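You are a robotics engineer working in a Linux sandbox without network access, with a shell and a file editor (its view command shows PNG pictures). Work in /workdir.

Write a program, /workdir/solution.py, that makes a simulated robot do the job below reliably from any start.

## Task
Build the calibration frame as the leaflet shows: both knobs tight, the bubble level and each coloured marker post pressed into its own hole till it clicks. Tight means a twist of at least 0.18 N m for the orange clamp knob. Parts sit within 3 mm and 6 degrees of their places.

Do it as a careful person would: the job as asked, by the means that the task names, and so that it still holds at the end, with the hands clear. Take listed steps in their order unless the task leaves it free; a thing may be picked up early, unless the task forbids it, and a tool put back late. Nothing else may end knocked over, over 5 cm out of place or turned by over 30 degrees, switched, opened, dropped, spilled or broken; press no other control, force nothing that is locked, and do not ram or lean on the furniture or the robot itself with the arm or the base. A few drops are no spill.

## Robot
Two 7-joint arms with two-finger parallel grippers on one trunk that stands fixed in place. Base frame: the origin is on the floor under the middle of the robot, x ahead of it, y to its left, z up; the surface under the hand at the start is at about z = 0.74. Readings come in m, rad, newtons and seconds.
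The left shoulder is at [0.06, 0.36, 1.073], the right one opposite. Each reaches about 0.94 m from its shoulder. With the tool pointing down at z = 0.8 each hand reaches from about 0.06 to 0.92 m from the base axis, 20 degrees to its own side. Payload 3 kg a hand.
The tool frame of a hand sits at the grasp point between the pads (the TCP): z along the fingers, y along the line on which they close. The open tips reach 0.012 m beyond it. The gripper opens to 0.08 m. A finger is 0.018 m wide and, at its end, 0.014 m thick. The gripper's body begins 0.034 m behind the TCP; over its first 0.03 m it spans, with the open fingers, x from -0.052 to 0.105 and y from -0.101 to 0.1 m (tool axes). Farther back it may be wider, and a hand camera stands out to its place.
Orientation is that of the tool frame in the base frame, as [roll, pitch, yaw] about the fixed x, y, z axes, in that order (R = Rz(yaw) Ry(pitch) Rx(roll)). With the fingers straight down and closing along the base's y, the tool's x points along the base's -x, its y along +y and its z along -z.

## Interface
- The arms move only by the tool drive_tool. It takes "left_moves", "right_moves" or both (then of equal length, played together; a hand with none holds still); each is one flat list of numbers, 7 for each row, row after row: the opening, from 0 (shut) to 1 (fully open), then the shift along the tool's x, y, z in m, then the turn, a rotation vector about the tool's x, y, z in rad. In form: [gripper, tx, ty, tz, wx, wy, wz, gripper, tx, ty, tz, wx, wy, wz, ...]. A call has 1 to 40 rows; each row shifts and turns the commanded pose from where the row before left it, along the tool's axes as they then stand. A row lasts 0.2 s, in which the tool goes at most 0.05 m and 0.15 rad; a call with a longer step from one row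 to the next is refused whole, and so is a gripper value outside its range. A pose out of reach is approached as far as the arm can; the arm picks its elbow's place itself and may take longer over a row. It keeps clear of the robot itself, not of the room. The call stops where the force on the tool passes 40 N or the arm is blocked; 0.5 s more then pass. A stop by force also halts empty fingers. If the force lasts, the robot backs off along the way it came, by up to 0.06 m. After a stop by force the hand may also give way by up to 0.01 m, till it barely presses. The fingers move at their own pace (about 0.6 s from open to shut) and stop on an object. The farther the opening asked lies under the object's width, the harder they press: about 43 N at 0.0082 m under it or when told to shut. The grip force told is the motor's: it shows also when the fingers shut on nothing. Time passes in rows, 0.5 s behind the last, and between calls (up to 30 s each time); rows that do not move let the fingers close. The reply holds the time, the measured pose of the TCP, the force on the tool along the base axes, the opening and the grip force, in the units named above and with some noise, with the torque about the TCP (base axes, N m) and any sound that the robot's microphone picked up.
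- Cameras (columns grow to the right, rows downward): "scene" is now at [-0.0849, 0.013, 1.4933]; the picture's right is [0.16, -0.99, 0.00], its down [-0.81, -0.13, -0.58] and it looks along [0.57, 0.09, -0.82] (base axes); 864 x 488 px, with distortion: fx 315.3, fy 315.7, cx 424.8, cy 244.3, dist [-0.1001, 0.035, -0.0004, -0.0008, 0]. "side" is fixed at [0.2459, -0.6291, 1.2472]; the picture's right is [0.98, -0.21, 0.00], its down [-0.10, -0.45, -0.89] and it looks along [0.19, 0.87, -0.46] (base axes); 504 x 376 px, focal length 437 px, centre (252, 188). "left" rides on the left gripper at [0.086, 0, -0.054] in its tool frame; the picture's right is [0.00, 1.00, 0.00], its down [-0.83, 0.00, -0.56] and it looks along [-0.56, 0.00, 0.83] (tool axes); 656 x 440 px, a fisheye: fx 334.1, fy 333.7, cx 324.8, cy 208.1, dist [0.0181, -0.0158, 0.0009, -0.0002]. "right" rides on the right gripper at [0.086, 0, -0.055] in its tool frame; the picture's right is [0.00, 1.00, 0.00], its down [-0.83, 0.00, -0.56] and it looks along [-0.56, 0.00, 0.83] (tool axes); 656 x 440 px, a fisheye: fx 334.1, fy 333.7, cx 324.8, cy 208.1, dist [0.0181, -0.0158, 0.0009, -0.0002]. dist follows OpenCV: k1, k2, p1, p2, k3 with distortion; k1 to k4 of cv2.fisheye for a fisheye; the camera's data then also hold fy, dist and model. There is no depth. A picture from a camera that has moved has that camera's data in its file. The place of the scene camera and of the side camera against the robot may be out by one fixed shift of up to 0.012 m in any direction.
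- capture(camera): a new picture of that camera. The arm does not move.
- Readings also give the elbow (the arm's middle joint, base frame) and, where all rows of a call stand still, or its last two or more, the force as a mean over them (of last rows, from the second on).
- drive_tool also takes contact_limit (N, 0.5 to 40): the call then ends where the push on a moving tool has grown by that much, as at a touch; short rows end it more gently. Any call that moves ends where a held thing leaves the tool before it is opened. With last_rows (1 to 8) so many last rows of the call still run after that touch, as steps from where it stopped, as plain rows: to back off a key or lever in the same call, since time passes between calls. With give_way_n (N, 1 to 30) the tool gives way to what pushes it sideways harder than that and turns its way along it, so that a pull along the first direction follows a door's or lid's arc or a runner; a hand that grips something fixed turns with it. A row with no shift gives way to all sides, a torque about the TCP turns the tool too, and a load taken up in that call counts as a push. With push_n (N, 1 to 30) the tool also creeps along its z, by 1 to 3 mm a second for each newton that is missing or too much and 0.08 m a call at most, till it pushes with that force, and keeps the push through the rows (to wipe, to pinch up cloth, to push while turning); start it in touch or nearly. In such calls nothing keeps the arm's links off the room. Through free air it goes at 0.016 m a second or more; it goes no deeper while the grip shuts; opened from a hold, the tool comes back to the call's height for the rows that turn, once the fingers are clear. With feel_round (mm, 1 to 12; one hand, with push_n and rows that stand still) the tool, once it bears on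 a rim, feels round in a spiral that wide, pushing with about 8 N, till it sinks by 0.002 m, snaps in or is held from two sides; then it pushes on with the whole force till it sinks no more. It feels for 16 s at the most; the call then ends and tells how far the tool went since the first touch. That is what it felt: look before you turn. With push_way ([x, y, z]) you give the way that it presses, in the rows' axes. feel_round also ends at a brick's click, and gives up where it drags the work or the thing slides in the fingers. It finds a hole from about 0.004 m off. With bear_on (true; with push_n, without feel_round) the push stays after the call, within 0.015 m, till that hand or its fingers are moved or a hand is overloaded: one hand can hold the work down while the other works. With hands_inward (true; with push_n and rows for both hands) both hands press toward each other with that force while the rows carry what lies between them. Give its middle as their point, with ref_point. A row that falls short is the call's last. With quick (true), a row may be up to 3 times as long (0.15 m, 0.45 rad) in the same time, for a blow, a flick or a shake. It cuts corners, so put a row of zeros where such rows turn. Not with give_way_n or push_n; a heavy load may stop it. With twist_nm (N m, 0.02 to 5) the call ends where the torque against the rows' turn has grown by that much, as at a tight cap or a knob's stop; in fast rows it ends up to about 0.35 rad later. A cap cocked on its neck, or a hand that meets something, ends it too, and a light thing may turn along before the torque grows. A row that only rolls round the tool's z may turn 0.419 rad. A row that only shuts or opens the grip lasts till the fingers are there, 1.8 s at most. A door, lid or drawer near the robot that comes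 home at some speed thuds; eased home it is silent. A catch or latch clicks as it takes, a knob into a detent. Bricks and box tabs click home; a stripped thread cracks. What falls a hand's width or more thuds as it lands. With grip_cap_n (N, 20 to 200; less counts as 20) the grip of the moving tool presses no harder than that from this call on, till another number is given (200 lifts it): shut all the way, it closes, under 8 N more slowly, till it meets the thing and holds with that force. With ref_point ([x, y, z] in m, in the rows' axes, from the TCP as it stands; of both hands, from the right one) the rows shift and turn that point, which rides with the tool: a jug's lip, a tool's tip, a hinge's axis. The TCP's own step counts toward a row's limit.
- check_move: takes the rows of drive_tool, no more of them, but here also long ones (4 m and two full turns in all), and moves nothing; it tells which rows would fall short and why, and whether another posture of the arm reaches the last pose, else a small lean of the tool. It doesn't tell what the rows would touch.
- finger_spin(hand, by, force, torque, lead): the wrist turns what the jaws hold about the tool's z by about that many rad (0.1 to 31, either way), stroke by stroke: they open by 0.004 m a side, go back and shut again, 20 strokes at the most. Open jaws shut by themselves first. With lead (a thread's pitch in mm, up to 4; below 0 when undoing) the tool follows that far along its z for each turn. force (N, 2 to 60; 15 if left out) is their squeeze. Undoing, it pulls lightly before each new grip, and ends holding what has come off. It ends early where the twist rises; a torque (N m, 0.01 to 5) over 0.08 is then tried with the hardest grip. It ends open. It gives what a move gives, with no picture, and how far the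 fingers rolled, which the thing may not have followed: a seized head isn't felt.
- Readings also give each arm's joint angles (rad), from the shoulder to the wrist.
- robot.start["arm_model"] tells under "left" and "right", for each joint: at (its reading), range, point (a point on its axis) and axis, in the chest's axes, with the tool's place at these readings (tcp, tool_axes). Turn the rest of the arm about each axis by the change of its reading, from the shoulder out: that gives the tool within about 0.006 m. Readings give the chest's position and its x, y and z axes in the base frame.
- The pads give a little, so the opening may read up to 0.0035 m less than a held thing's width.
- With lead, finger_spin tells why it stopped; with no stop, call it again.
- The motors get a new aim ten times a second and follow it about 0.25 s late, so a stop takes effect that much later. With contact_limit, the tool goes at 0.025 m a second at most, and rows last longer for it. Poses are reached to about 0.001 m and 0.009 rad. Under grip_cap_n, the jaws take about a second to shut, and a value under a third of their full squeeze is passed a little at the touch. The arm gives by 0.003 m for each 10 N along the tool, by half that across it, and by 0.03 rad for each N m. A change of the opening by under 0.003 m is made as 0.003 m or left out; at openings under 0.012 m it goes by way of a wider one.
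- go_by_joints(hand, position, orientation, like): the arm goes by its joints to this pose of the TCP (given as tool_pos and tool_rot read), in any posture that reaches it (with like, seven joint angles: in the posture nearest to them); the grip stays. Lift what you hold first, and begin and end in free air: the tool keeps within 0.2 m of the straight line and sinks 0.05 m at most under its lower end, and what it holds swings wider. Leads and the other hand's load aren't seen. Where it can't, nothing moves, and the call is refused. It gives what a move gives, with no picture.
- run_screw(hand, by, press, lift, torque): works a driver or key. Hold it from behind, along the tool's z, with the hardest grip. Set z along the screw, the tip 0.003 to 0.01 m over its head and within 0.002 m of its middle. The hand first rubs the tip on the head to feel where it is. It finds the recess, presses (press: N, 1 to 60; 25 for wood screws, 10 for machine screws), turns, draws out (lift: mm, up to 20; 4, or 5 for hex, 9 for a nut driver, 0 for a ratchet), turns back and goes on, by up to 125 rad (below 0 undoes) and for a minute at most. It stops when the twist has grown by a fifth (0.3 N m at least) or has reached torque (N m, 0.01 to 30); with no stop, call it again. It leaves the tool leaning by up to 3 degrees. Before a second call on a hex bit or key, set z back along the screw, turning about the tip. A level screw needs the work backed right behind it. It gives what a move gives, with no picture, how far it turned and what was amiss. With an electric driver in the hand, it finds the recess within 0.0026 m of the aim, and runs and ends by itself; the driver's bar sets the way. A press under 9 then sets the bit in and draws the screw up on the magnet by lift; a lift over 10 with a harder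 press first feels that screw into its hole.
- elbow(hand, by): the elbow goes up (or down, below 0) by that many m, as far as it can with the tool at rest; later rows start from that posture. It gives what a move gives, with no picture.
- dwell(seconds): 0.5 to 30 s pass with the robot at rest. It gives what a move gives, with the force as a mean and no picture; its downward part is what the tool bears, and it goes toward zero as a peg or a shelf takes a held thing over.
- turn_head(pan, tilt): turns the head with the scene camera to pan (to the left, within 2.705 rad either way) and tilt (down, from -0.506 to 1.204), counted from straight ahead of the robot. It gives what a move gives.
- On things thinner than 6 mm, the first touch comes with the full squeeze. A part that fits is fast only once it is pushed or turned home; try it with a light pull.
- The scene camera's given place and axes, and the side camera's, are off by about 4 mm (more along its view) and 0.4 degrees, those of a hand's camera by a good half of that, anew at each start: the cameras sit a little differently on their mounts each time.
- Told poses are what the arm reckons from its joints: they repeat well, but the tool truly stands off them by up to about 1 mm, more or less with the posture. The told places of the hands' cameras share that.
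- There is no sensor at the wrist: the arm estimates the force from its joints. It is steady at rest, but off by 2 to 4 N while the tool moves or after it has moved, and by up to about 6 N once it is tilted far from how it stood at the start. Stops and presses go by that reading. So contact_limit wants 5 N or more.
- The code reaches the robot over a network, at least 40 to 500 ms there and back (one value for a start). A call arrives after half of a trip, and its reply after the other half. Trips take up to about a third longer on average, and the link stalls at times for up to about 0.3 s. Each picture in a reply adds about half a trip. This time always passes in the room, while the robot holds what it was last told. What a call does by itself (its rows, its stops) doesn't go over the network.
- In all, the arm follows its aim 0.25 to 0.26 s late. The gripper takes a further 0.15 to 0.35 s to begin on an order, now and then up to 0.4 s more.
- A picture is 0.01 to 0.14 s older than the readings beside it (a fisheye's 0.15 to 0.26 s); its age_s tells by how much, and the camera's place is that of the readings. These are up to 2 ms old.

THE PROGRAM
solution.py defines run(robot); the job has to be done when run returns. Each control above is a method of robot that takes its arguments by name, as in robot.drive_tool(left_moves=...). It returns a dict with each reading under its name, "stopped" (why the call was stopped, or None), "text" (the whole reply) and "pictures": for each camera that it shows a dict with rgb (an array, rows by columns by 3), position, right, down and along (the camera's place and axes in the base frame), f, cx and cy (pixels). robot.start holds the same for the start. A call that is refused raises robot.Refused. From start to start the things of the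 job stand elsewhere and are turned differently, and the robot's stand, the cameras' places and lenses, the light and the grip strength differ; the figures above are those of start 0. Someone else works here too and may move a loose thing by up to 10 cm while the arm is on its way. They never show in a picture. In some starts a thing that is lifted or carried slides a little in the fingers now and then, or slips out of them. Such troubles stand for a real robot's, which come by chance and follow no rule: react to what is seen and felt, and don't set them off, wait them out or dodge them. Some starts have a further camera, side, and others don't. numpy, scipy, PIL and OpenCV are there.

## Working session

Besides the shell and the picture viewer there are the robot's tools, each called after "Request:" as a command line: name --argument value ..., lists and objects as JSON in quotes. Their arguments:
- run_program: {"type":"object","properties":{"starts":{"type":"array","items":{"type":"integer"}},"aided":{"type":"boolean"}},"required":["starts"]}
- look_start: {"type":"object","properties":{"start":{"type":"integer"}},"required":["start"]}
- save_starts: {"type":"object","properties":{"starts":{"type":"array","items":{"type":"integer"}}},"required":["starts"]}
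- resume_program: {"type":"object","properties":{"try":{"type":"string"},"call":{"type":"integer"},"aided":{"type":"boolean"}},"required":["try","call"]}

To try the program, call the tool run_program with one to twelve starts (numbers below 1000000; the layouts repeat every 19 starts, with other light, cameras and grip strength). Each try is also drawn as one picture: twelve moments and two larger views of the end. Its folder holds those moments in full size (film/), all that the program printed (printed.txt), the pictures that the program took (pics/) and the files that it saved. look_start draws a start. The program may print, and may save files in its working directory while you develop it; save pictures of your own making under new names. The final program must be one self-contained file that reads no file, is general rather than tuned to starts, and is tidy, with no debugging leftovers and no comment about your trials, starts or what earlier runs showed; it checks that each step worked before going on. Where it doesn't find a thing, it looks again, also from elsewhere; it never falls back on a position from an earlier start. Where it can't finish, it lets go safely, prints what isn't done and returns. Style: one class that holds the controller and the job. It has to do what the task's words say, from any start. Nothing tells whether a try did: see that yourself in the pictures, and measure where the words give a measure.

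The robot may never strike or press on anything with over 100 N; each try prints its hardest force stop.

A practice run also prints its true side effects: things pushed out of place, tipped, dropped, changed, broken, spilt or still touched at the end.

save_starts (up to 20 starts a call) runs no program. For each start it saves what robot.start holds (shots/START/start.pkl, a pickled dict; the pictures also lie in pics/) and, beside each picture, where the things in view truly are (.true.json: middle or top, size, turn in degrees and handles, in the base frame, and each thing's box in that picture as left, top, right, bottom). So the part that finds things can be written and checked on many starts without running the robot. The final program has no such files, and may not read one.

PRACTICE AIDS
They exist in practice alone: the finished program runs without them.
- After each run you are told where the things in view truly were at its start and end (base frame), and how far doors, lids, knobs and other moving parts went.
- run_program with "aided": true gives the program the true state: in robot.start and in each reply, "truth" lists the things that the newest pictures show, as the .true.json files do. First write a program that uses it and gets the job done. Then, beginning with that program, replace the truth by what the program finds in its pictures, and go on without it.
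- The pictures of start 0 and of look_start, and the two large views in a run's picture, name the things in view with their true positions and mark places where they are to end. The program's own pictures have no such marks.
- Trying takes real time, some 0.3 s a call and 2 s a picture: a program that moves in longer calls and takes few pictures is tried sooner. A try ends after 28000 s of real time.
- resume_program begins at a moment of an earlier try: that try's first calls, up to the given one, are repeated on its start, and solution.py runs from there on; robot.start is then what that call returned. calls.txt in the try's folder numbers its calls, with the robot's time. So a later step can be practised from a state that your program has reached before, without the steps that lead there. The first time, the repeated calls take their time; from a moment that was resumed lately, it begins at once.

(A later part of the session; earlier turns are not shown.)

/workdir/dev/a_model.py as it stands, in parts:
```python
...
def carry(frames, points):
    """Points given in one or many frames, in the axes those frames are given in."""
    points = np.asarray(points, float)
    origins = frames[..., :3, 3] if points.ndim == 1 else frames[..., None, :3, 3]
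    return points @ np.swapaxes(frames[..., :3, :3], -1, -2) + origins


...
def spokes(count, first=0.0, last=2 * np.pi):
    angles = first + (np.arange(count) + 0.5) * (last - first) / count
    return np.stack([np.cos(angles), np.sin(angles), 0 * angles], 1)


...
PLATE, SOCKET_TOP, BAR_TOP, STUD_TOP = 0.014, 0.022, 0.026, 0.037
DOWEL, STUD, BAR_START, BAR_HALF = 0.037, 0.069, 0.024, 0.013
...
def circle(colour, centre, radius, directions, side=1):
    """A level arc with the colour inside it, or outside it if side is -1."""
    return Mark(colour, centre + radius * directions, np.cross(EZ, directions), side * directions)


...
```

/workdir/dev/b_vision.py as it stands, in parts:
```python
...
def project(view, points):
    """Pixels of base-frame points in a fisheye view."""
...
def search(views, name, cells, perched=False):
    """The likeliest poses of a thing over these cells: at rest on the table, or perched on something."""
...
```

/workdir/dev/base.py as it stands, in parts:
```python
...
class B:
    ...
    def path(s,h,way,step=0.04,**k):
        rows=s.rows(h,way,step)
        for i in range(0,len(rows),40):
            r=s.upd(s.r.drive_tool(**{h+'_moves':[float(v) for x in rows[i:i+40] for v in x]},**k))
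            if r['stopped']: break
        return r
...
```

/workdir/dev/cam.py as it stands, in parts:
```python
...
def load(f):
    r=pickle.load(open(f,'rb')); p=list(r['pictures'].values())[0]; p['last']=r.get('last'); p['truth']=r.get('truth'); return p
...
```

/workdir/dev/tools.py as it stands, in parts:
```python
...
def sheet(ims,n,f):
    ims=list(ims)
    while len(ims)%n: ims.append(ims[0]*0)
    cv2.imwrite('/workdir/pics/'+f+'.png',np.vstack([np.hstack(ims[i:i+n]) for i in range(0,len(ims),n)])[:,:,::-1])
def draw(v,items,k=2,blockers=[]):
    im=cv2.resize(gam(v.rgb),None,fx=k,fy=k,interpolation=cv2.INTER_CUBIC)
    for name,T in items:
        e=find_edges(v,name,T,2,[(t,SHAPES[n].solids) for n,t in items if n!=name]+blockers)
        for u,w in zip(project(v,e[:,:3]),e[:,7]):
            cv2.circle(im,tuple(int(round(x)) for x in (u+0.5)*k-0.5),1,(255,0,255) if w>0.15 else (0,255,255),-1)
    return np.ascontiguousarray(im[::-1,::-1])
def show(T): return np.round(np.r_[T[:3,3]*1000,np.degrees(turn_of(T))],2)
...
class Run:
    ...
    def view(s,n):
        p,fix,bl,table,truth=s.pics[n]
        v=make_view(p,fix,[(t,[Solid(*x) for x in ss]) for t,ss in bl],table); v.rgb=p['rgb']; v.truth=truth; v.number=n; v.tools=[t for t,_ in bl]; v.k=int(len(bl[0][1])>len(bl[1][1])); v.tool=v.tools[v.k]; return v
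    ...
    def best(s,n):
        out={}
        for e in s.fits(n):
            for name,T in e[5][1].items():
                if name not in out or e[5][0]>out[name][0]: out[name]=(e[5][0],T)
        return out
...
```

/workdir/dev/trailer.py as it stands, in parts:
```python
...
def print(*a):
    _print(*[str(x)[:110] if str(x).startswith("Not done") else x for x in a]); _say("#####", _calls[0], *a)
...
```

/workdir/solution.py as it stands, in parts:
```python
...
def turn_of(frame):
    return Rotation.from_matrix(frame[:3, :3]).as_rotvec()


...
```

```bash
cd /workdir; cat dev/b_vision.py
```

```text
# ---------------------------------------------------------------- pictures

SURE, FOUND, EXPECTED = 0.68, 0.48, 0.27

# What falls off across the edge of a thing of this colour; on a pearly thing it may also rise.
EDGES = {
    "bright": lambda r, g, b, level: np.maximum.reduce([r, g, b]) * (3 * level + 0.06),
    "black": lambda r, g, b, level: -level,
    "dark": lambda r, g, b, level: -np.sqrt(level),
    "grey": lambda r, g, b, level: 2 * (b - r),
    "pearl": lambda r, g, b, level: 0.6 * np.sqrt(level),
    "white": lambda r, g, b, level: 2 * (b - r) + 1.5 * np.minimum(level, 0.3),
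    "red": lambda r, g, b, level: 2 * (r - g),
    "orange": lambda r, g, b, level: 2 * (r - b),
    "wood": lambda r, g, b, level: 2 * (r - b),
    "yellow": lambda r, g, b, level: -6 * b,
    "lime": lambda r, g, b, level: 2 * (g - b),
    "green": lambda r, g, b, level: 3 * (g - r),
    "blue": lambda r, g, b, level: 2 * (b - r)}

# From 0 to 1, how much a tone looks like this colour.
COLOURS = {
    "table": lambda r, g, b, level: ramp(abs(b - r + 0.045) + abs(g - 1 / 3), 0.125, 0.09) * ramp(level, 0.12, 0.25),
    "black": lambda r, g, b, level: ramp(level, 0.2, 0.08),
    "dark": lambda r, g, b, level: ramp(level, 0.42, 0.24),
    "grey": lambda r, g, b, level: (ramp(b - r, 0.035, 0.08) * ramp(b, 0.65, 0.55) * ramp(g, 0.38, 0.34)
                                    * ramp(level, 0.08, 0.2)),
    "white": lambda *tone: np.maximum(COLOURS["grey"](*tone), 0.65 * COLOURS["table"](*tone)),
    "red": lambda r, g, b, level: ramp(r - g, 0.25, 0.45) * ramp(g, 0.22, 0.17),
    "orange": lambda r, g, b, level: (ramp(r - g, 0.12, 0.24) * ramp(g, 0.32, 0.29) * ramp(g, 0.13, 0.18)
                                      * ramp(level, 0.03, 0.07)),
    "wood": lambda r, g, b, level: ramp(r - b, 0.12, 0.2) * ramp(abs(g - 0.335), 0.06, 0.035),
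    "yellow": lambda r, g, b, level: ramp(g - b, 0.15, 0.28) * ramp(r - g, 0, 0.05) * ramp(g, 0.355, 0.385),
    "lime": lambda r, g, b, level: (ramp(g - r, 0.02, 0.1) * ramp(r - b, -0.02, 0.04)
                                    * ramp(level + 2 * np.maximum(g - r - 0.1, 0), 0.25, 0.45)),
    "green": lambda r, g, b, level: ramp(g - r, 0.15, 0.3) * ramp(g - b, 0.08, 0.2) * ramp(r, 0.3, 0.25),
    "blue": lambda r, g, b, level: ramp(b - g, 0.18, 0.35)}


def project(view, points):
    """Pixels of base-frame points in a fisheye view."""
    local = (points - view.eye[:3, 3]) @ view.eye[:3, :3]
    radius = norm(local[..., :2]) + 1e-12
    angle = np.arctan2(radius, local[..., 2])
    bent = angle * np.polyval(view.lens, np.minimum(angle * angle, 2))
    return local[..., :2] * (bent / radius)[..., None] * view.focal + view.middle


def rays_of(view, pixels):
    offset = (pixels - view.middle) / view.focal
    bent = angle = norm(offset) + 1e-12
    for _ in range(4):
        angle = bent / np.polyval(view.lens, angle * angle)
    rays = np.concatenate([offset * (np.sin(angle) / bent)[..., None], np.cos(angle)[..., None]], -1)
    return rays @ view.eye[:3, :3].T


def sample(image, pixels, how=cv2.INTER_LINEAR):
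    places = pixels.astype(np.float32).reshape(len(pixels), -1, 2)
    return cv2.remap(image, places, None, how).reshape(pixels.shape[:-1] + image.shape[2:])


def tones(view, pixels, how=cv2.INTER_LINEAR):
    """The shares of red, green and blue and the brightness at the pixels, told against the table top."""
    light = np.maximum(np.moveaxis(sample(view.light, pixels, how), -1, 0), 0)
    level = (light[0] + light[1] + light[2]) / 3
    return *((light + 0.02) / (3 * level + 0.06)), level


def free_pixels(view, blockers):
    """1 where the view reaches the table's level past the blockers, else 0."""
    rows, columns = view.size
    pixels = np.stack(np.meshgrid(np.arange(0, columns, 4), np.arange(0, rows, 4)), -1) + 1.5
    eye, rays = view.eye[:3, 3], rays_of(view, pixels)
    points = eye + rays * ((TABLE - eye[2]) / np.minimum(rays[..., 2], -0.05))[..., None]
    free = ~hidden(points, eye, blockers, 0.002) & (norm(pixels - view.middle) < 1.02 * view.focal[0])
    return cv2.resize(free.astype(np.float32), (columns, rows), interpolation=cv2.INTER_NEAREST)


def table_colour(pixels):
    """The commonest colour among the brighter pixels."""
    pixels = pixels[pixels.mean(1) >= 0.25 * np.percentile(pixels.mean(1), 90)] + 1e-4
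    tint = np.log(pixels[:, ::2] / pixels[:, 1:2])
    middle = np.median(tint, 0)
    for reach in (0.25, 0.15, 0.1):
        gaps = norm(tint - middle)
        near = gaps <= max(reach, gaps.min())
        middle = np.median(tint[near], 0)
    return np.median(pixels[near], 0)


def eye_of(picture):
    return pose(picture["position"], np.stack([picture[key] for key in ("right", "down", "along")], 1))


def make_view(picture, fix, blockers, table=None):
    """A hand camera's picture with its geometry and with its colours told against the table top."""
    view = SimpleNamespace(eye=eye_of(picture) @ fix, blockers=blockers, size=picture["rgb"].shape[:2],
                           focal=np.array([picture["f"], picture["fy"]]), lens=[*picture["dist"][::-1], 1.0],
                           middle=np.array([picture["cx"], picture["cy"]]) - 0.5)
    view.free = free_pixels(view, view.blockers)
    light = cv2.GaussianBlur((picture["rgb"].astype(np.float32) / 255) ** 2.2, (0, 0), 0.7)
    view.table = table_colour(light[::4, ::4][view.free[::4, ::4] > 0]) if table is None else table
    view.light = light / view.table
    return view


def solids_of(poses, left_out=None):
    return [(frame, SHAPES[name].solids) for name, frame in without(poses, left_out).items()]


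def masked(views, poses):
    """The views without the pixels that these things cover."""
    return [changed(view, free=view.free * free_pixels(view, solids_of(poses))) for view in views]


# ---------------------------------------------------------------- searching by colour

def shown(views, probe, frames, blockers=()):
    """The share of a probe's visible points that look as they should, for each of the frames."""
    count, heights = probe.points.shape[:2]
    points = carry(frames, probe.points.reshape(-1, 3)).reshape(-1, count, heights, 3)
    total = weight = 0
    for view in views:
        pixels = project(view, points)
        if probe.test == "step":
            value = ramp(EDGES[probe.colour](*tones(view, pixels)) @ (1, -1), 0.03, 0.09)
        else:
            value = COLOURS[probe.colour](*tones(view, pixels))
            value = 1 - value.min(-1) if probe.test == "lacks" else value.max(-1)
        free = (sample(view.free, pixels) * ~hidden(points, view.eye[:3, 3], blockers, 0.001)).min(-1)
        if probe.test == "faces":
            free *= (unit(view.eye[:3, 3] - frames[:, :3, 3]) * frames[:, :3, 2]).sum(1, keepdims=True) > 0.2
        total, weight = total + (free * value).sum(-1), weight + free.sum(-1)
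    return (total + (0.06 if probe.test == "lacks" else 0.03) * count) / (weight + 0.12 * count)


def likeness(views, name, frames, others=None):
    """From 0 to 1, how well the part's colours match the pictures at each of the frames."""
    blockers = solids_of(others or {}, name)
    body, second, *rest = (shown(views, probe, frames, blockers) for probe in SHAPES[name].probes)
    if name in ARMS:
        rings, on_its_back = 0.4 * np.mean(rest[1:], 0), frames[:, 2, 2] < -0.5
        return np.sqrt(body * rest[0]) * second * np.where(on_its_back, 0.75 - rings, 0.6 + rings)
    if name == "fallen level":
        return body * second * (0.7 + 0.3 * rest[0])
    return body * np.prod([second, *rest], 0) ** (1 / (1 + len(rest)))


def poses_of(states, rest):
    """Poses from rows of x, y, z, yaw, pitch and roll."""
    frames = flat(*states[:, :3].T)
    frames[:, :3, :3] = Rotation.from_euler("ZYX", states[:, 3:]).as_matrix()
    return frames @ rest


def search(views, name, cells, perched=False):
    """The likeliest poses of a thing over these cells: at rest on the table, or perched on something."""
    shape, found = SHAPES[name], []
    key = shape.probes[0]._replace(points=shape.probes[0].points[:1])
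    size = norm(np.ptp(cloud(name), axis=0))
    pitch = np.clip(size / 20, 0.005, 0.015)
    yaws = np.arange(0, 2 * np.pi, min(3 * pitch / size, 0.26))
    if name in (*KNOBS, "fallen level") or name == "level" and not perched:
        yaws = np.zeros(1)
    elif name in LEAFLETS:
        yaws = np.linspace(-0.7, 0.7, 15)
    turn = 2 * pitch / size
    steps = grid((0, -pitch, pitch), (0, -pitch, pitch), [0], (0, -turn, turn) if len(yaws) > 1 else [0], [0], [0])
    turns, rises, scales = grid(yaws, [0], [0]), np.zeros(1), (1, 0.7, 0.5, 0.3, 0.15)
    if perched:
        steps = np.random.default_rng(0).normal(size=(200, 6)) * (np.arange(200) > 0)[:, None]
        steps *= (pitch / 2, pitch / 2, pitch / 2, turn * (len(yaws) > 1), turn, 0.2 * (name not in POSTS))
        turns = grid(yaws, (0, 0.5, 1.0) if name == "level" else (0, -0.25, 0.25), [0])
        rises, scales = 0.008 * np.arange(5), np.geomspace(1, 0.15, 10)

    def key_heat(frames):
        return sum(shown([view], key, frames) > 0.5 for view in views) / 5 if perched else shown(views, key, frames)

    for rest in shape.rests + [SAME] * (perched and name in POSTS):
        anchor = carry(rest, key.points[0, 0])
        rest, spots = moved(rest, -anchor), np.vstack([cells + (anchor[2] + rise) * EZ for rise in rises])
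        heat = np.concatenate([key_heat(flat(*part.T) @ rest) for part in np.array_split(spots, 4 * len(rises))])
        seeds = spots[np.argsort(-heat)[:np.count_nonzero(heat > 0.3)]]
        seeds = seeds[np.sort(np.unique(np.round(seeds / pitch), axis=0, return_index=True)[1])[:500]]
        if not len(seeds):
            continue
        states = np.c_[np.repeat(seeds, len(turns), 0), np.tile(turns, (len(seeds), 1))]
        some = views[::1 + (len(states) * len(views) > 40000)]
        scores = np.concatenate([likeness(some, name, poses_of(states[first:first + 8000], rest))
                                 for first in range(0, len(states), 8000)])
        for _ in range(6):
            state = states[scores.argmax()]
            scores[(norm(states[:, :2] - state[:2]) < 3 * pitch) & (np.abs(wrap(states[:, 3] - state[3])) < 0.5)] = -1
            for scale in scales:
                tries = state + scale * steps
                values = likeness(views, name, poses_of(tries, rest))
                state = tries[values.argmax()]
            found.append((values.max(), poses_of(state[None], rest)[0]))
    return [frame for _, frame in sorted(found, key=lambda entry: -entry[0])[:2 + len(shape.rests)]]


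# ---------------------------------------------------------------- fitting edges

def silhouette(solid, eye):
    """The outline of one solid as seen from the eye, all in the frame of its part."""
    sight, half, marks = eye - solid.centre, solid.half, []
    if solid.kind == "ball":
        axis, slant = unit(sight), min(half[0] / norm(sight), 1)
        across = unit(np.cross(axis, np.eye(3)[np.abs(axis).argmin()]))
        ring = spokes(36) @ np.stack([across, np.cross(axis, across), axis])
        outward = ring * np.sqrt(1 - slant ** 2) + axis * slant
        return [Mark(solid.colour, solid.centre + half[0] * outward, np.cross(axis, ring), outward)]
    if solid.kind == "rod":
        facing = np.arctan2(sight[1], sight[0])
        wide = np.arccos(min(half[0] / (norm(sight[:2]) + 1e-9), 1))
        for end in (-1, 1):
            limits = (wide, 2 * np.pi - wide) if end * sight[2] > half[2] else (-wide, wide)
            ring = spokes(int(np.ptp(limits) * 5) + 1, *np.add(limits, facing))
            rim = circle(solid.colour, solid.centre + end * half[2] * EZ, half[0], ring)
            marks.append(rim._replace(outward=unit(ring + end * EZ)))
            if wide > 0.3:
                outward = spokes(1, facing + end * wide, facing + end * wide)[0]
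                middle = solid.centre + half[0] * outward
                marks.append(line(solid.colour, middle - half[2] * EZ, middle + half[2] * EZ, outward))
        return marks
    for axis, signs in product(range(3), product((-1, 1), repeat=2)):
        others = [axis - 1, axis - 2]
        if (sight[others] * signs > half[others]).sum() == 1:
            outward = np.zeros(3)
            outward[others] = signs
            middle, reach = solid.centre + outward * half, np.eye(3)[axis] * (half - 0.002)
            marks.append(line(solid.colour, middle - reach, middle + reach, unit(outward)))
    return marks


def visible_edges(name, eye):
    """The marks and outlines of a part that its own body neither hides nor backs."""
    shape, marks = SHAPES[name], []
    for mark in shape.marks:
        if name in LEAFLETS or eye[2] > mark.points[0, 2]:
            above = [solid for solid in shape.solids if solid.centre[2] - solid.half[2] > mark.points[0, 2] - 1e-6]
            marks.append((mark, ~hidden(mark.points, eye, [(SAME, above if name == "corner" else [])])))
    for solid in shape.solids:
        for mark in silhouette(solid, eye) if solid.colour else []:
            keep = np.ones(len(mark.points), bool)
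            for other in shape.solids:
                near, far = span(other, eye, mark.points - eye, 0.0008)
                contrasts = other.kind == "ball" and solid.colour != "white"
                keep &= (near >= far) | (other is solid) | (contrasts & (near > 1))
            marks.append((mark, keep))
    return [Mark(mark.colour, *(part[keep] for part in mark[1:])) for mark, keep in marks if keep.any()]


def find_edges(view, name, frame, reach, blockers):
    """Pairs each visible edge point of the part with the strongest step across it in the picture.

    Each row holds the point, its gap from the step in pixels, how that gap grows as the point
    moves, the step's strength and the number of its colour.
    """
    rows, steps = [np.zeros((0, 9))], np.arange(-reach - 2, reach + 2.01, 0.5)
    for mark in visible_edges(name, carry(inverse(frame), view.eye[:3, 3])):
        points = carry(frame, mark.points)
        pixels, *shifted = project(view, points + 1e-4 * np.eye(4, 3, -1)[:, None])
        flow = np.stack([(other - pixels) / 1e-4 for other in shifted], -1)
        along, outward = ((flow @ (ways @ frame[:3, :3].T)[..., None])[..., 0] for ways in mark[2:])
        normals = unit(along)[:, ::-1] * (1, -1)
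        normals *= np.sign((normals * outward).sum(1, keepdims=True))
        across = pixels[:, None] + steps[:, None] * normals[:, None]
        profile = EDGES[mark.colour](*tones(view, across, cv2.INTER_CUBIC))
        slope = -2 * gaussian_filter1d(profile, 1.5, axis=1, order=1)[:, 3:-3]
        slope = np.abs(slope) if mark.colour == "pearl" else slope
        best = (slope * (1 - 0.4 * (steps[3:-3] / reach) ** 2))[:, 1:-1].argmax(1) + 1
        before, top, after = (slope[np.arange(len(best)), best + k] for k in (-1, 0, 1))
        peak = np.clip(0.25 * (before - after) / np.minimum(before - 2 * top + after, -1e-9), -1, 1)
        strength = 0.7 * ramp(top, 0.008, 0.05) if mark.colour in ("grey", "white") else ramp(top, 0.008, 0.1)
        inside = (pixels > 4).all(1) & (pixels < np.array(view.size[::-1]) - 5).all(1)
        inside &= norm(pixels - view.middle) < 1.02 * view.focal[0]
        rows.append(np.c_[points, -steps[3:-3][best] - peak, (normals[:, None] @ flow)[:, 0], strength,
                          np.full(len(best), list(EDGES).index(mark.colour))][inside])
    rows = np.vstack(rows)
    return rows[~hidden(rows[:, :3], view.eye[:3, 3], view.blockers + blockers)]


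def motion_slopes(edges, centre):
    """How the edges' gaps grow with a shift of their part and with a turn of it about the centre."""
    return np.hstack([edges[:, 4:7], np.cross(edges[:, :3] - centre, edges[:, 4:7])])


def solve(edges, slopes, state, slack, reach):
    """One robust least-squares step; each colour's edges may also lie a little in or out."""
    kinds = edges[:, 8:] == np.unique(edges[:, 8])
    gaps, slopes = edges[:, 3] - slopes @ state, np.hstack([slopes, kinds])
    values, prior = np.r_[state, np.zeros(kinds.shape[1])], np.eye(slopes.shape[1]) / 0.4 ** 2
    prior[:len(state), :len(state)] = np.linalg.inv(slack)
    for scale in np.geomspace(reach, max(0.5, reach / 6), 6):
        weighted = slopes.T * edges[:, 7] / (1 + ((gaps + slopes @ values) / scale) ** 2)
        values = np.linalg.solve(weighted @ slopes + prior, -weighted @ gaps)
    return values[:len(state)], (np.abs(gaps + slopes @ values) < 1.2) & (edges[:, 7] > 0.15)


def displaced(frame, centre, state):
    return pose(centre + state[:3], state[3:]) @ pose(-centre) @ frame


def spread(shifts, turns, axes=SAME[:3, :3]):
    """The covariance of a pose that may shift and turn by so much along and about the axes."""
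    both = np.kron(np.eye(2), axes)
    return both @ np.diag(np.square([*shifts, *turns])) @ both.T


RESTING = spread((0.004, 0.004, 0.0002), (0.002, 0.002, 0.08))
PERCHED = spread([0.004] * 3, [0.08] * 3)


def align(views, parts, others, slack=RESTING, centre=None, reaches=(10, 5, 3, 2)):
    """Moves the parts as one onto their edges; gives how well these match, up to 1, and the new poses."""
    if centre is None:
        centre = np.mean([carry(frame, middle_of(name)) for name, frame in parts.items()], 0)
    state, good, poses = np.zeros(6), [False], parts
    for reach in reaches:
        edges = np.vstack([find_edges(view, name, frame, reach, solids_of(others | poses, name))
                           for view in views for name, frame in poses.items()])
        if len(edges) < 12:
            break
        state, good = solve(edges, motion_slopes(edges, centre + state[:3]), state, slack, reach)
        poses = {name: displaced(frame, centre, state) for name, frame in parts.items()}
    return 0.4 + 0.6 * ramp(np.mean(good), 0.1, 0.7), poses


def fit(views, parts, others, trust=0.0, **options):
    """Aligns the parts; gives a score up to 1 and their new poses. Edges alone can score as much as the trust."""
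    match, poses = align(views, parts, others, **options)
    colours = max(likeness(views, name, frame[None], others | poses)[0] for name, frame in poses.items())
    return match * (trust + (1 - trust) * colours), poses


def held_fit(views, name, start, slack, centre):
    """The score and pose of a part in the fingers, which may show in front of them."""
    match, poses = align(views, {name: start}, {}, slack, centre, (7, 4, 2, 2))
    whole = [changed(view, free=np.ones_like(view.free)) for view in views]
    share = shown(whole, SHAPES[name].probes[0], poses[name][None], views[0].blockers)[0]
    return match ** 2 * (0.2 + 0.8 * share), poses[name]


def play_of(name, tool, play=None):
    """How far a held part may be off: by play across and along the fingers and in pitch about the pads."""
    usual = (0.0006, 0.0006, 0.04 if by_ball(name) else 0.008) if name in POSTS else (0.0008, 0.0015, 0.03)
    across, along, pitch = play or usual
    return spread((across, 0.0005, along), (0.005, pitch, 0.005), tool[:3, :3])


def find_held(views, name, tool, expected, slack):
    """Looks for a held part that may have slid down in the pads or swung down about them."""
    pad = carry(tool, PAD)
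    lever = np.cross(EZ, carry(expected, middle_of(name)) - pad) @ tool[:3, 1]
    swings = (0, 0.06, 0.12) if name in ARMS else np.arange(0, 1.1, 0.15) if abs(lever) > 0.008 else [0]
    fits = []
    for slide, swing in product(0.004 * np.arange(8 if name in POSTS and is_upright(expected) else 3), swings):
        start = displaced(expected, pad, np.r_[-slide * EZ, np.sign(lever) * swing * tool[:3, 1]])
        score, frame = held_fit(views, name, start, slack, pad)
        fits.append((score - 10 * min(slide, 0.008) - 0.05 * swing, frame))
    return max(fits, key=lambda entry: entry[0])


def best_fit(views, name, starts, others, **options):
    """The score and pose of the best among the fits from these starts."""
    fits = [fit(views, {name: start}, others, **options) for start in starts]
    score, poses = max(fits, key=lambda entry: entry[0], default=(0, {}))
    return score, poses.get(name)


def find(views, name, cells, others, perched=False, least=FOUND):
    """The pose of a thing over these cells, clear of the others, or None."""
    alike = {other: frame for other, frame in others.items()
             if other in LEAFLETS or SHAPES[other].probes[0].colour == SHAPES[name].probes[0].colour}
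    starts = search(masked(views, alike if perched else others), name, cells, perched)
    score, frame = best_fit(views, name, starts, others, slack=PERCHED if perched else RESTING)
    return frame if score > least else None


def calibrate(views, poses):
    """The error of a hand camera's mount that makes its views agree on the hand's pads and on the resting parts."""
    names = list(poses)
    centres = [carry(poses[name], middle_of(name)) for name in names]
    slack = np.kron(np.eye(len(names) + 1), RESTING)
    slack[:6, :6] = spread((0.002, 0.002, 0.004), [0.005] * 3)
    state, eyes = np.zeros(len(slack)), [view.eye for view in views]
    for reach in (22, 12, 6, 4, 2, 2):
        found, slopes = [], []
        for view in views:
            pads = find_edges(changed(view, blockers=[]), "pads", view.tool @ DOWN, reach, [])
            for k, name in enumerate([None, *names] if reach < 10 else [None]):
                own, edges = slice(6 * k, 6 * k + 6), pads
                if name:
                    frame = displaced(poses[name], centres[k - 1], state[own])
                    edges = find_edges(view, name, frame, reach, solids_of(poses, name))
                rows = np.zeros((len(edges), len(state)))
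                rows[:, own] = motion_slopes(edges, centres[k - 1])
                rows[:, :6] = -motion_slopes(edges, view.eye[:3, 3]) @ np.kron(np.eye(2), view.eye[:3, :3])
                found.append(edges)
                slopes.append(rows)
        state, _ = solve(np.vstack(found), np.vstack(slopes), state, slack, reach)
        for view, eye in zip(views, eyes):
            view.eye = eye @ pose(state[:3], state[3:6])
    return pose(state[:3], state[3:6])


# ---------------------------------------------------------------- the table top

CELL, ORIGIN, EXTENT = 0.005, np.array([0.15, -0.85]), (200, 340)
CELLS = np.c_[ORIGIN + CELL * grid(*map(np.arange, EXTENT)), np.full(np.prod(EXTENT), TABLE)]


def bare_share(views):
    """For each cell, the share of the views that show bare table there; NaN where none shows it."""
    total = weight = 0
    for view in views:
        pixels = project(view, CELLS.reshape(*EXTENT, 3))
        free = sample(view.free, pixels)
        total, weight = total + free * COLOURS["table"](*tones(view, pixels)), weight + free
    return total / np.where(weight > 0.5, weight, np.nan)


def opened(mask, size):
    return cv2.morphologyEx(mask.astype(np.uint8), cv2.MORPH_OPEN, np.ones((size, size)))


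def table_depth(views):
    """How far each cell lies inside the table's outline."""
    contours, _ = cv2.findContours(opened(bare_share(views) > 0.7, 5), cv2.RETR_EXTERNAL, cv2.CHAIN_APPROX_SIMPLE)
    top = np.zeros(EXTENT, np.uint8)
    if contours:
        cv2.fillConvexPoly(top, cv2.convexHull(max(contours, key=cv2.contourArea)), 1)
    return CELL * distance_transform_edt(top)


def cell_of(points, pitch=CELL):
    index = np.rint((points[..., :2] - ORIGIN) / pitch).astype(int)
    return tuple(np.clip(index[..., axis], 0, round(EXTENT[axis] * CELL / pitch) - 1) for axis in (0, 1))


def distances(poses, above=0.0):
    """For each cell, how far it is from whatever of these things stands higher than so much."""
    empty = np.ones(EXTENT, bool)
    empty[0, 0] = False
    for name, frame in poses.items():
        points = carry(frame, cloud(name))
        empty[cell_of(points[points[:, 2] > TABLE + above])] = False
    return CELL * distance_transform_edt(empty)


def seated_fit(views, name, seat, others):
    """The score and pose of a part on its seat; a knob may still be up on its thread."""
    slack, start = RESTING, seat
    if name in KNOBS:
        slack, start = spread((0.0007, 0.0007, 0.005), [0.005] * 3), moved(seat, THREAD / 2 * EZ)
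    score, frame = best_fit(views, name, [start], others, slack=slack, reaches=(7, 4, 2))
    return score * (norm(carry(frame, middle_of(name)) - carry(start, middle_of(name))) < 0.007), frame


def find_corner(views, cells, others, placed):
    """The pose of the corner piece, or None. Once arms cover it, they lead the way to it."""
    clear, arms, fits = masked(views, others), [arm for arm in ARMS if arm in placed], [(FOUND, None)]
    starts = search(clear, "corner", cells)
    for arm in arms:
        starts += [frame @ inverse(seat_of(arm)) for frame in search(clear, arm, cells) if is_upright(frame)]
    for start in starts:
        score, frame = best_fit(views, "corner", [start], others | assembled(start, placed))
        whole = others | assembled(frame, placed)
        if score > EXPECTED / 2:
            fits.append((score + sum(seated_fit(views, arm, whole[arm], whole)[0] for arm in arms), frame))
    return max(fits, key=lambda entry: entry[0])[1]


def take_stock(views, placed):
    """Everything the views show: the things' poses, which placed parts are on their seats, the table and clutter."""
    poses, depth = {}, table_depth(views)
    cells = CELLS[(depth.ravel() > 0) & (CELLS[:, 0] < 1.0) & (CELLS[:, 1] > -0.62)]
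    scene = SimpleNamespace(poses=poses, fitted=[], depth=depth)

    def note(name, frame):
        if frame is not None:
            poses[name] = frame

    back = CELLS[np.abs(CELLS[:, 0] - 0.8) < 0.22]
    for name in LEAFLETS:
        note(name, find(views, name, back, poses))
        if name in poses:
            back = back[norm(back - poses[name][:3, 3]) > 0.35]
            x, y, _ = carry(inverse(poses[name] @ inverse(SHAPES[name].rests[0])), cells).T
            cells = cells[(x < 0) | (np.abs(y) > 0.22)]
    note("rack", find(views, "rack", cells, poses))
    for perched, least in ((False, SURE), (False, FOUND), (True, FOUND), (True, FOUND)):
        if "corner" not in poses:
            note("corner", find_corner(views, cells, poses, placed))
        if "corner" not in poses and perched:
            note("corner", find(views, "corner", cells, poses, perched))
        for name in [name for name in PARTS if (name in placed or name in KNOBS) and name not in scene.fitted]:
            if "corner" in poses and KNOBS.get(name, base_of(name)) in ("corner", *scene.fitted):
                expected = assembled(poses["corner"], placed) | poses
                score, frame = seated_fit(views, name, poses[base_of(name)] @ seat_of(name), expected)
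                if score > EXPECTED:
                    poses[name] = frame
                    scene.fitted.append(name)
        for name in POSTS:
            if name not in poses and "rack" in poses:
                holes = [poses["rack"] @ pose((x, 0, RACK_TOP - PIN)) for x in RACK_HOLES]
                score, frame = best_fit(views, name, holes, poses, reaches=(4, 2))
                note(name, frame if score > EXPECTED else None)
        for name in PARTS:
            note(name, None if name in poses else find(views, name, cells, poses, perched, least))
        if "level" not in poses and least == FOUND:
            note("level", find(views, "fallen level", cells, poses, least=(SURE + FOUND) / 2))
        if {"corner", *PARTS} <= set(poses):
            break
    strange = (bare_share(masked(views, poses)) < 0.3) & (depth > 0.02) & (distances(poses) > 0.025)
    scene.clutter = opened(strange, 3)
    return scene
```

```bash
cd /workdir; cat > dev/t48.py <<'E'
import glob,re,sys
for f in sorted(sum((glob.glob('runs/%s_*/log.txt'%r) for r in sys.argv[1:]),[])):
    L=open(f).read().split('\n'); out=[]
    for i,l in enumerate(L):
        m=re.search(r'fit_held\((first|second) knob',l)
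        if m:
            s=''
            for k in L[i+1:]:
                if 'confirm' in k or '#####' in k: break
                a=re.search(r'held p\d+ \w+ knob (\S+)',k)
                if a: s+='h'+a.group(1)+' '
                a=re.search(r'lower\((\w)\w+,.*?-> (\S+)',k)
                if a: s+='%s%.1f '%(a.group(1),1000*float(a.group(2)))
                a=re.search(r'touch: (\[.*?\])',k)
                if a: s+=str([round(1000*x,1) for x in eval(a.group(1))]).replace(' ','')+('F' if '40 N' in k else '')+' '
            out.append(s)
    print(f[5:17],' | '.join(out[:3]))
E
python dev/t48.py 043 044 045 046 048 049
```

```text
043_start102 
044_start108 h0.65 l2.9  | h0.60 l2.2 
044_start109 h0.94 l2.5  | h0.94 l3.0 
044_start110 h0.81 l8.0 [-1.4,0.8,-4.1] l3.8  | h0.94 l2.6 
044_start111 h0.81 l1.4  | h0.83 l2.0 
044_start112 h0.94 r3.0  | h0.92 r2.8 
044_start113 h0.92 l2.7  | h0.85 r2.4 
044_start114 h0.93 l1.5  | h0.55 l2.3 
044_start115 h0.87 r2.6  | h0.94 r2.6 
045_start116 h0.92 l2.9  | h0.94 l2.0 
045_start117 h0.91 l2.1  | h0.89 l1.8 
045_start118 h0.89 r6.7 [-0.8,-0.5,-3.9] r2.7  | h0.94 r3.3 
045_start119 h0.90 l1.8  | h0.94 l3.0 
045_start120 h0.94 r5.6 [-1.4,-0.5,-3.8] r1.8  | h0.74 l2.0 
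045_start121 h0.94 l2.5  | h0.83 l3.1 
045_start122 h0.94 l3.3  | h0.94 l3.0 
045_start123 h0.92 l1.4  | h0.73 r2.6 
046_start124 h0.91 r2.4  | h0.94 r2.4 
046_start125 h0.90 l7.1 [-1.5,-0.3,-4.2] l2.7  | h0.94 l2.8 
046_start126 h0.86 l2.4  | h0.73 r2.5 
046_start127 h0.82 l2.0  | h0.92 l1.8 
046_start128 h0.94 l2.3  | h0.90 r2.3 
046_start129 h0.94 l2.6  | h0.94 l2.6 
046_start130 h0.94 l2.3  | h0.68 l3.0 
046_start131 h0.94 r1.3  | h0.92 r2.7 
048_start104 h0.94 l1.9  | h0.92 r2.3 
048_start108 h0.79 l2.8  | h0.85 l2.3 
048_start111 h0.89 l1.8  | h0.90 l5.8 [-0.4,-0.2,-4.0] l1.2 
048_start121 h0.93 l2.3  | h0.85 l3.2 
048_start122 h0.94 l2.8  | h0.94 l3.0 
048_start123 h0.87 l1.6  | h0.90 r1.9 
048_start124 h0.92 r5.3 [-1.6,-1.6,-3.8] r1.5  | h0.94 r2.5 
048_start130 h0.89 l1.8  | h0.73 l7.0 [-0.9,0.2,-3.9] l2.9 
049_start132 h0.94 l3.2  | h0.87 r2.9 
049_start133 h0.94 l2.0  | h0.94 l2.4 
049_start134 h0.94 r8.3 [-1.5,-1.0,-4.4] r3.6  | h0.94 r3.6 
049_start135 h0.91 l8.1 [-3.1,0.4,-5.0] l2.8  | h0.90 l8.1 [9.4,4.7,-2.2]F l5.8 [-8.8,-8.2,-3.6] l2.0  | h0.29 r0.2 
049_start136 h0.94 l2.8  | h0.94 l3.1 
049_start137 h0.90 r2.4  | h0.92 r2.5 
049_start138 h0.94 l2.8  | h0.94 l2.8 
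049_start139 h0.85 l2.9  | h0.94 l2.8 
```

```bash
cd /workdir; cat > dev/t49.py <<'E'
import pickle,sys,glob,numpy as np
sys.path.insert(0,'/workdir')
import solution as S
for d in sorted(glob.glob('runs/049_*')):
    P,E,scene,fixes,tc=pickle.load(open(d+'/data.pkl','rb'))
    print(d,{h:(np.round(f[:3,3]*1000,1).tolist(),np.round(np.degrees(S.turn_of(f)),2).tolist()) for h,f in fixes.items()})
E
python dev/t49.py; sed -n 1,38p runs/049_start135/log.txt | cut -c1-170; cat dev/tools.py | head -60; cat dev/v.py | head -40
```

```text
runs/049_start132 {'left': ([-0.8, -2.6, 3.9], [-0.29, -0.1, -0.23]), 'right': ([0.8, -0.4, 0.3], [0.02, 0.11, 0.2])}
runs/049_start133 {'left': ([1.3, -1.1, -4.9], [-0.04, 0.13, 0.18]), 'right': ([0.6, -0.0, 2.8], [-0.12, -0.24, 0.2])}
runs/049_start134 {'left': ([0.7, -0.9, -1.5], [-0.11, 0.13, -0.05]), 'right': ([3.6, 0.6, 0.7], [0.12, 0.03, 0.21])}
runs/049_start135 {'left': ([0.8, 0.2, -0.9], [-0.06, -0.17, -0.12]), 'right': ([-0.9, 0.2, 5.1], [-0.15, 0.03, -0.04])}
runs/049_start136 {'left': ([-1.1, -0.9, -1.2], [-0.01, 0.12, 0.06]), 'right': ([0.7, 1.5, -0.6], [-0.19, -0.07, 0.14])}
runs/049_start137 {'left': ([-0.9, 0.4, -0.5], [-0.42, -0.0, 0.08]), 'right': ([-0.5, 1.1, -0.2], [0.05, 0.03, 0.14])}
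runs/049_start138 {'left': ([1.5, -0.6, 1.7], [-0.23, -0.17, -0.23]), 'right': ([-2.2, -0.5, 1.6], [-0.07, 0.13, 0.01])}
runs/049_start139 {'left': ([0.1, 1.6, 1.3], [0.08, 0.43, 0.02]), 'right': ([-2.6, -1.4, -2.1], [0.03, 0.42, 0.13])}
0 0s survey()
38 62s take(corner,plan(0.1 left left w0.037))
      fit p10 corner 0.72 [0.8, 0.3, -0.0] [0.0, -0.0, -0.1]
46   lower(left,0.7673,0.0050,[-0.0008, -0.001, 1.0]) -> -0.0005  z=26.8 F=[1.8, 0.5, -0.9] o=51.2 g=0.1
47  close_on(left,<[659.7, 52.8, 767.3] y141 t0>,.) -> None  z=26.9 F=[-0.3, -2.8, -0.2] o=38.0 g=38.3
48 107s put_down(<[635.0, -30.0, 740.0] y120 t0>,plan(0.1 left left w0.037))
55  lower(left,0.7675) -> -0.0002  z=27.3 F=[-0.5, -1.1, -8.6] o=38.0 g=38.0
      fit p11 corner 0.64 [1.4, 1.1, -0.1] [0.0, 0.0, -0.1]
59 120s take(long arm,plan(0.0 left left w0.026))
      fit p12 long a 0.59 [-0.3, -0.1, -0.0] [0.0, -0.0, 0.0]
67   lower(left,0.7674,0.0050,[0.0002, -0.0001, 1.0]) -> -0.0002  z=27.2 F=[-0.3, 0.5, 1.0] o=39.9 g=0.1
69  close_on(left,<[644.1, 233.4, 767.4] y60 t0>,.) -> None  z=27.3 F=[0.3, 0.5, 0.2] o=25.7 g=37.7
70 133s fit_held(long arm)
      held p13 long arm 0.90 [-0.1, 0.3, 0.1] [-0.0, -0.1, 0.2]
74  measure_load(.) -> 0.0003 
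      fit p13 corner 0.46 [-1.2, 0.9, -0.0] [0.0, 0.0, -0.9]
      fit p13 corner 0.45 [-6.3, -2.0, -0.0] [0.0, 0.0, -0.9]
      fit p13 corner 0.46 [-1.1, -5.0, -0.0] [0.0, 0.0, -0.9]
      fit p13 corner 0.46 [4.0, -2.1, -0.0] [0.0, 0.0, -0.9]
      fit p13 corner 0.46 [4.0, 3.9, -0.0] [0.0, 0.0, -1.0]
      fit p13 corner 0.46 [-1.2, 6.9, -0.1] [0.0, 0.0, -0.9]
      fit p13 corner 0.46 [-6.3, 3.9, -0.1] [0.0, 0.0, -0.9]
81  lower(left,0.7668) -> 0.0005  z=27.3 F=[1.2, -3.5, 3.9] o=25.7 g=37.9
83 151s  confirm(long arm,left)
      fit p14 corner+long a 0.72 [0.1, -0.9, -0.0] [-0.0, -0.0, 0.3]
      fit p14 long a 0.60 [0.0, -0.0, -0.0] [-0.0, -0.0, -0.0]
85 152s take(short arm,plan(0.6 left left w0.026))
      fit p15 short  0.62 [-0.4, -0.4, -0.0] [0.0, -0.0, -0.0]
93   lower(left,0.7675,0.0050,[0.0002, 0.0, 1.0]) -> 0.0001  z=27.6 F=[0.6, 1.6, 0.4] o=39.6 g=0.0
95  close_on(left,<[508.9, -0.6, 767.5] y100 t0>,.) -> None  z=28.1 F=[-0.5, 0.6, -0.1] o=25.7 g=37.7
96 164s fit_held(short arm)
      held p16 short arm 0.85 [-0.7, -0.1, 0.6] [-0.0, 0.3, -0.3]
101  measure_load(.) -> 0.0015 
      fit p16 corner+long a 0.83 [0.4, -0.8, -0.0] [0.1, 0.0, 0.1]
107  lower(left,0.7671) -> 0.0094  z=36.5 F=[1.5, 3.1, -1.6] o=25.7 g=38.3
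   ! 108 ['the left tool went since the first touch: [-0.0122, 0.0, -0.0005]']
108  lower(left,0.7671) -> 0.0004  z=27.5 F=[8.3, -1.9, 4.3] o=25.7 g=38.4
110 202s  confirm(short arm,left)
import glob,pickle,sys
src=''.join(open('/workdir/dev/'+f).read() for f in sorted(__import__('os').listdir('/workdir/dev')) if f[1]=='_' and f[0] in 'abcd' and f.endswith('.py'))
exec(src)
np.set_printoptions(precision=4,suppress=True,linewidth=200)
def mount_of(start,h):
    p=start['pictures'][h]; told=pose(p['position'],np.stack([p[k] for k in ('right','down','along')],1))
    return inverse(pose(start[h+'_tool_pos'],Rotation.from_euler('xyz',start[h+'_tool_rot']).as_matrix()))@told
def lv(f,mount,fix=np.eye(4)):
    r=pickle.load(open(f,'rb')); h,p=list(r['pictures'].items())[0]
    v=make_view(p,fix,[(eye_of(p)@inverse(mount),PALM[:2]+finger_solids(r['last'][h+'_opening']))]); v.rgb=p['rgb']; v.truth=r.get('truth'); return v
def gam(im,g=0.6): return (255*(im/255.)**g).astype('uint8')
def sheet(ims,n,f):
    ims=list(ims)
    while len(ims)%n: ims.append(ims[0]*0)
    cv2.imwrite('/workdir/pics/'+f+'.png',np.vstack([np.hstack(ims[i:i+n]) for i in range(0,len(ims),n)])[:,:,::-1])
def draw(v,items,k=2,blockers=[]):
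    im=cv2.resize(gam(v.rgb),None,fx=k,fy=k,interpolation=cv2.INTER_CUBIC)
    for name,T in items:
        e=find_edges(v,name,T,2,[(t,SHAPES[n].solids) for n,t in items if n!=name]+blockers)
        for u,w in zip(project(v,e[:,:3]),e[:,7]):
            cv2.circle(im,tuple(int(round(x)) for x in (u+0.5)*k-0.5),1,(255,0,255) if w>0.15 else (0,255,255),-1)
    return np.ascontiguousarray(im[::-1,::-1])
def show(T): return np.round(np.r_[T[:3,3]*1000,np.degrees(turn_of(T))],2)
def survey_of(n,fix=None):
    st,out=pickle.load(open(glob.glob('/workdir/runs/019_start%d/survey.pkl'%n)[0],'rb')); vs=[]; truth={}
    for h,p,last,t in out:
        v=make_view(p,np.eye(4) if fix is None else fix[h],[(eye_of(p)@inverse(mount_of(st,h)),PALM[:2]+finger_solids(last[h+'_opening']))]); v.rgb=p['rgb']; v.side=h; vs.append(v)
        for x in t: truth[x['name'],tuple(x['centre'])]=x
    return vs,list(truth.values())
def true_poses(truth):
    out={}; k=0
    for t in truth:
        n,c,a=t['name'],np.array(t['centre']),np.radians(t['yaw'])
        base=flat(c[0],c[1],TABLE,a)
        if 'corner' in n: out['corner']=base@pose((-0.0305,-0.0305,0))
        elif 'frame arm' in n: out[n.split()[0]+' arm']=base@pose((-(ARMS[n.split()[0]+' arm'][0]+BAR_START)/2,0,0))
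        elif 'knob' in n and k<2: out[list(KNOBS)[k]]=base; k+=1
        elif 'level' in n: out['level']=base
        elif 'post' in n:
            m=n.split()[0]+' post'
            out[m]=flat(c[0],c[1],c[2]-POSTS[m][2]/2) if t['tilt']<20 else flat(c[0],c[1],TABLE,a+np.pi)@pose((-POSTS[m][2]/2,0,0))@SHAPES[m].rests[0]
        elif 'calibration' in n: out['leaflet']=flat(c[0],c[1],TABLE,a+np.pi/2)@pose((-0.0965,0,0))@SHAPES['leaflet'].rests[0]
    if 'blue post' in out: out['rack']=flat(out['blue post'][0,3]-0.048,out['blue post'][1,3],TABLE)
    return out
class Run:
    def __init__(s,tag):
        s.dir=glob.glob('/workdir/runs/%s'%tag)[0]
        s.pics,s.events,s.scene,s.fixes,s.tables=pickle.load(open(s.dir+'/data.pkl','rb'))
    def view(s,n):
        p,fix,bl,table,truth=s.pics[n]
        v=make_view(p,fix,[(t,[Solid(*x) for x in ss]) for t,ss in bl],table); v.rgb=p['rgb']; v.truth=truth; v.number=n; v.tools=[t for t,_ in bl]; v.k=int(len(bl[0][1])>len(bl[1][1])); v.tool=v.tools[v.k]; return v
    def fits(s,n): return [e for e in s.events if n in e[0]]
    def best(s,n):
        out={}
        for e in s.fits(n):
            for name,T in e[5][1].items():
                if name not in out or e[5][0]>out[name][0]: out[name]=(e[5][0],T)
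        return out
    def im(s,n,k=1.5,crop=None):
        v=s.view(n); im=draw(v,[(a,b[1]) for a,b in s.best(n).items()],k)
exec(open('/workdir/dev/tools.py').read())
ims=[]
for a in sys.argv[1:]:
    if '_' in a: r=Run(a)
    else: ims.append(cv2.resize(r.im(int(a),1.5),None,fx=0.8,fy=0.8,interpolation=cv2.INTER_AREA))
sheet(ims,2,'v')
```

```bash
cd /workdir; cat > dev/t50.py <<'E'
exec(open('/workdir/dev/tools.py').read())
r=Run(sys.argv[1]); ims=[]
for n in map(int,sys.argv[2:]):
    v=r.view(n); b=r.best(n); k=3
    im=draw(v,[(a,x[1]) for a,x in b.items()],k)[::-1,::-1].copy()
    C=b['corner'][1]
    for x,y in np.eye(2):
        for z in (BAR_TOP,STUD_TOP):
            for u in project(v,carry(C,np.array([x*STUD,y*STUD,z])+0.003*spokes(16))):
                cv2.circle(im,tuple(int(round(q)) for q in (u+0.5)*k-0.5),1,(0,255,0),-1)
    u=project(v,carry(C,np.array([0.04,0.04,0.02])))*k
    x0=int(np.clip(u[0]-400,0,im.shape[1]-800)); y0=int(np.clip(u[1]-330,0,im.shape[0]-660))
    ims.append(im[y0:y0+660,x0:x0+800]); print(n,{a:show(x[1]).tolist() for a,x in b.items()})
sheet(ims,2,'v')
E
python dev/t50.py 049_start135 17 19 20 22
```

```text
17 {'corner': [631.49, -30.28, 739.64, 0.12, -0.08, 118.39], 'long arm': [631.43, -30.34, 739.73, 0.08, -0.05, 118.35], 'short arm': [631.49, -30.28, 739.64, -0.04, 0.16, -151.61]}
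19 {'first knob': [598.71, 30.22, 794.43, 0.94, -0.04, 118.27], 'corner': [630.16, -31.02, 739.61, 0.05, -0.21, 118.45], 'long arm': [630.09, -31.08, 739.7, 0.01, -0.18, 118.41], 'short arm': [623.8, -31.22, 739.57, 0.15, 0.21, -151.37]}
20 {'corner': [629.77, -29.68, 739.51, -0.01, -0.35, 118.61], 'long arm': [629.7, -29.74, 739.61, -0.05, -0.32, 118.57], 'short arm': [623.41, -29.9, 739.47, 0.3, 0.27, -151.21], 'first knob': [594.69, 29.84, 769.7, -0.05, -0.35, 118.61]}
22 {'second knob': [569.81, -62.88, 794.13, -0.37, 1.37, -151.11], 'corner': [629.96, -29.97, 739.57, 0.0, -0.22, 118.22], 'long arm': [629.89, -30.04, 739.66, -0.04, -0.2, 118.18], 'short arm': [623.6, -30.15, 739.53, 0.19, 0.18, -151.6]}
```

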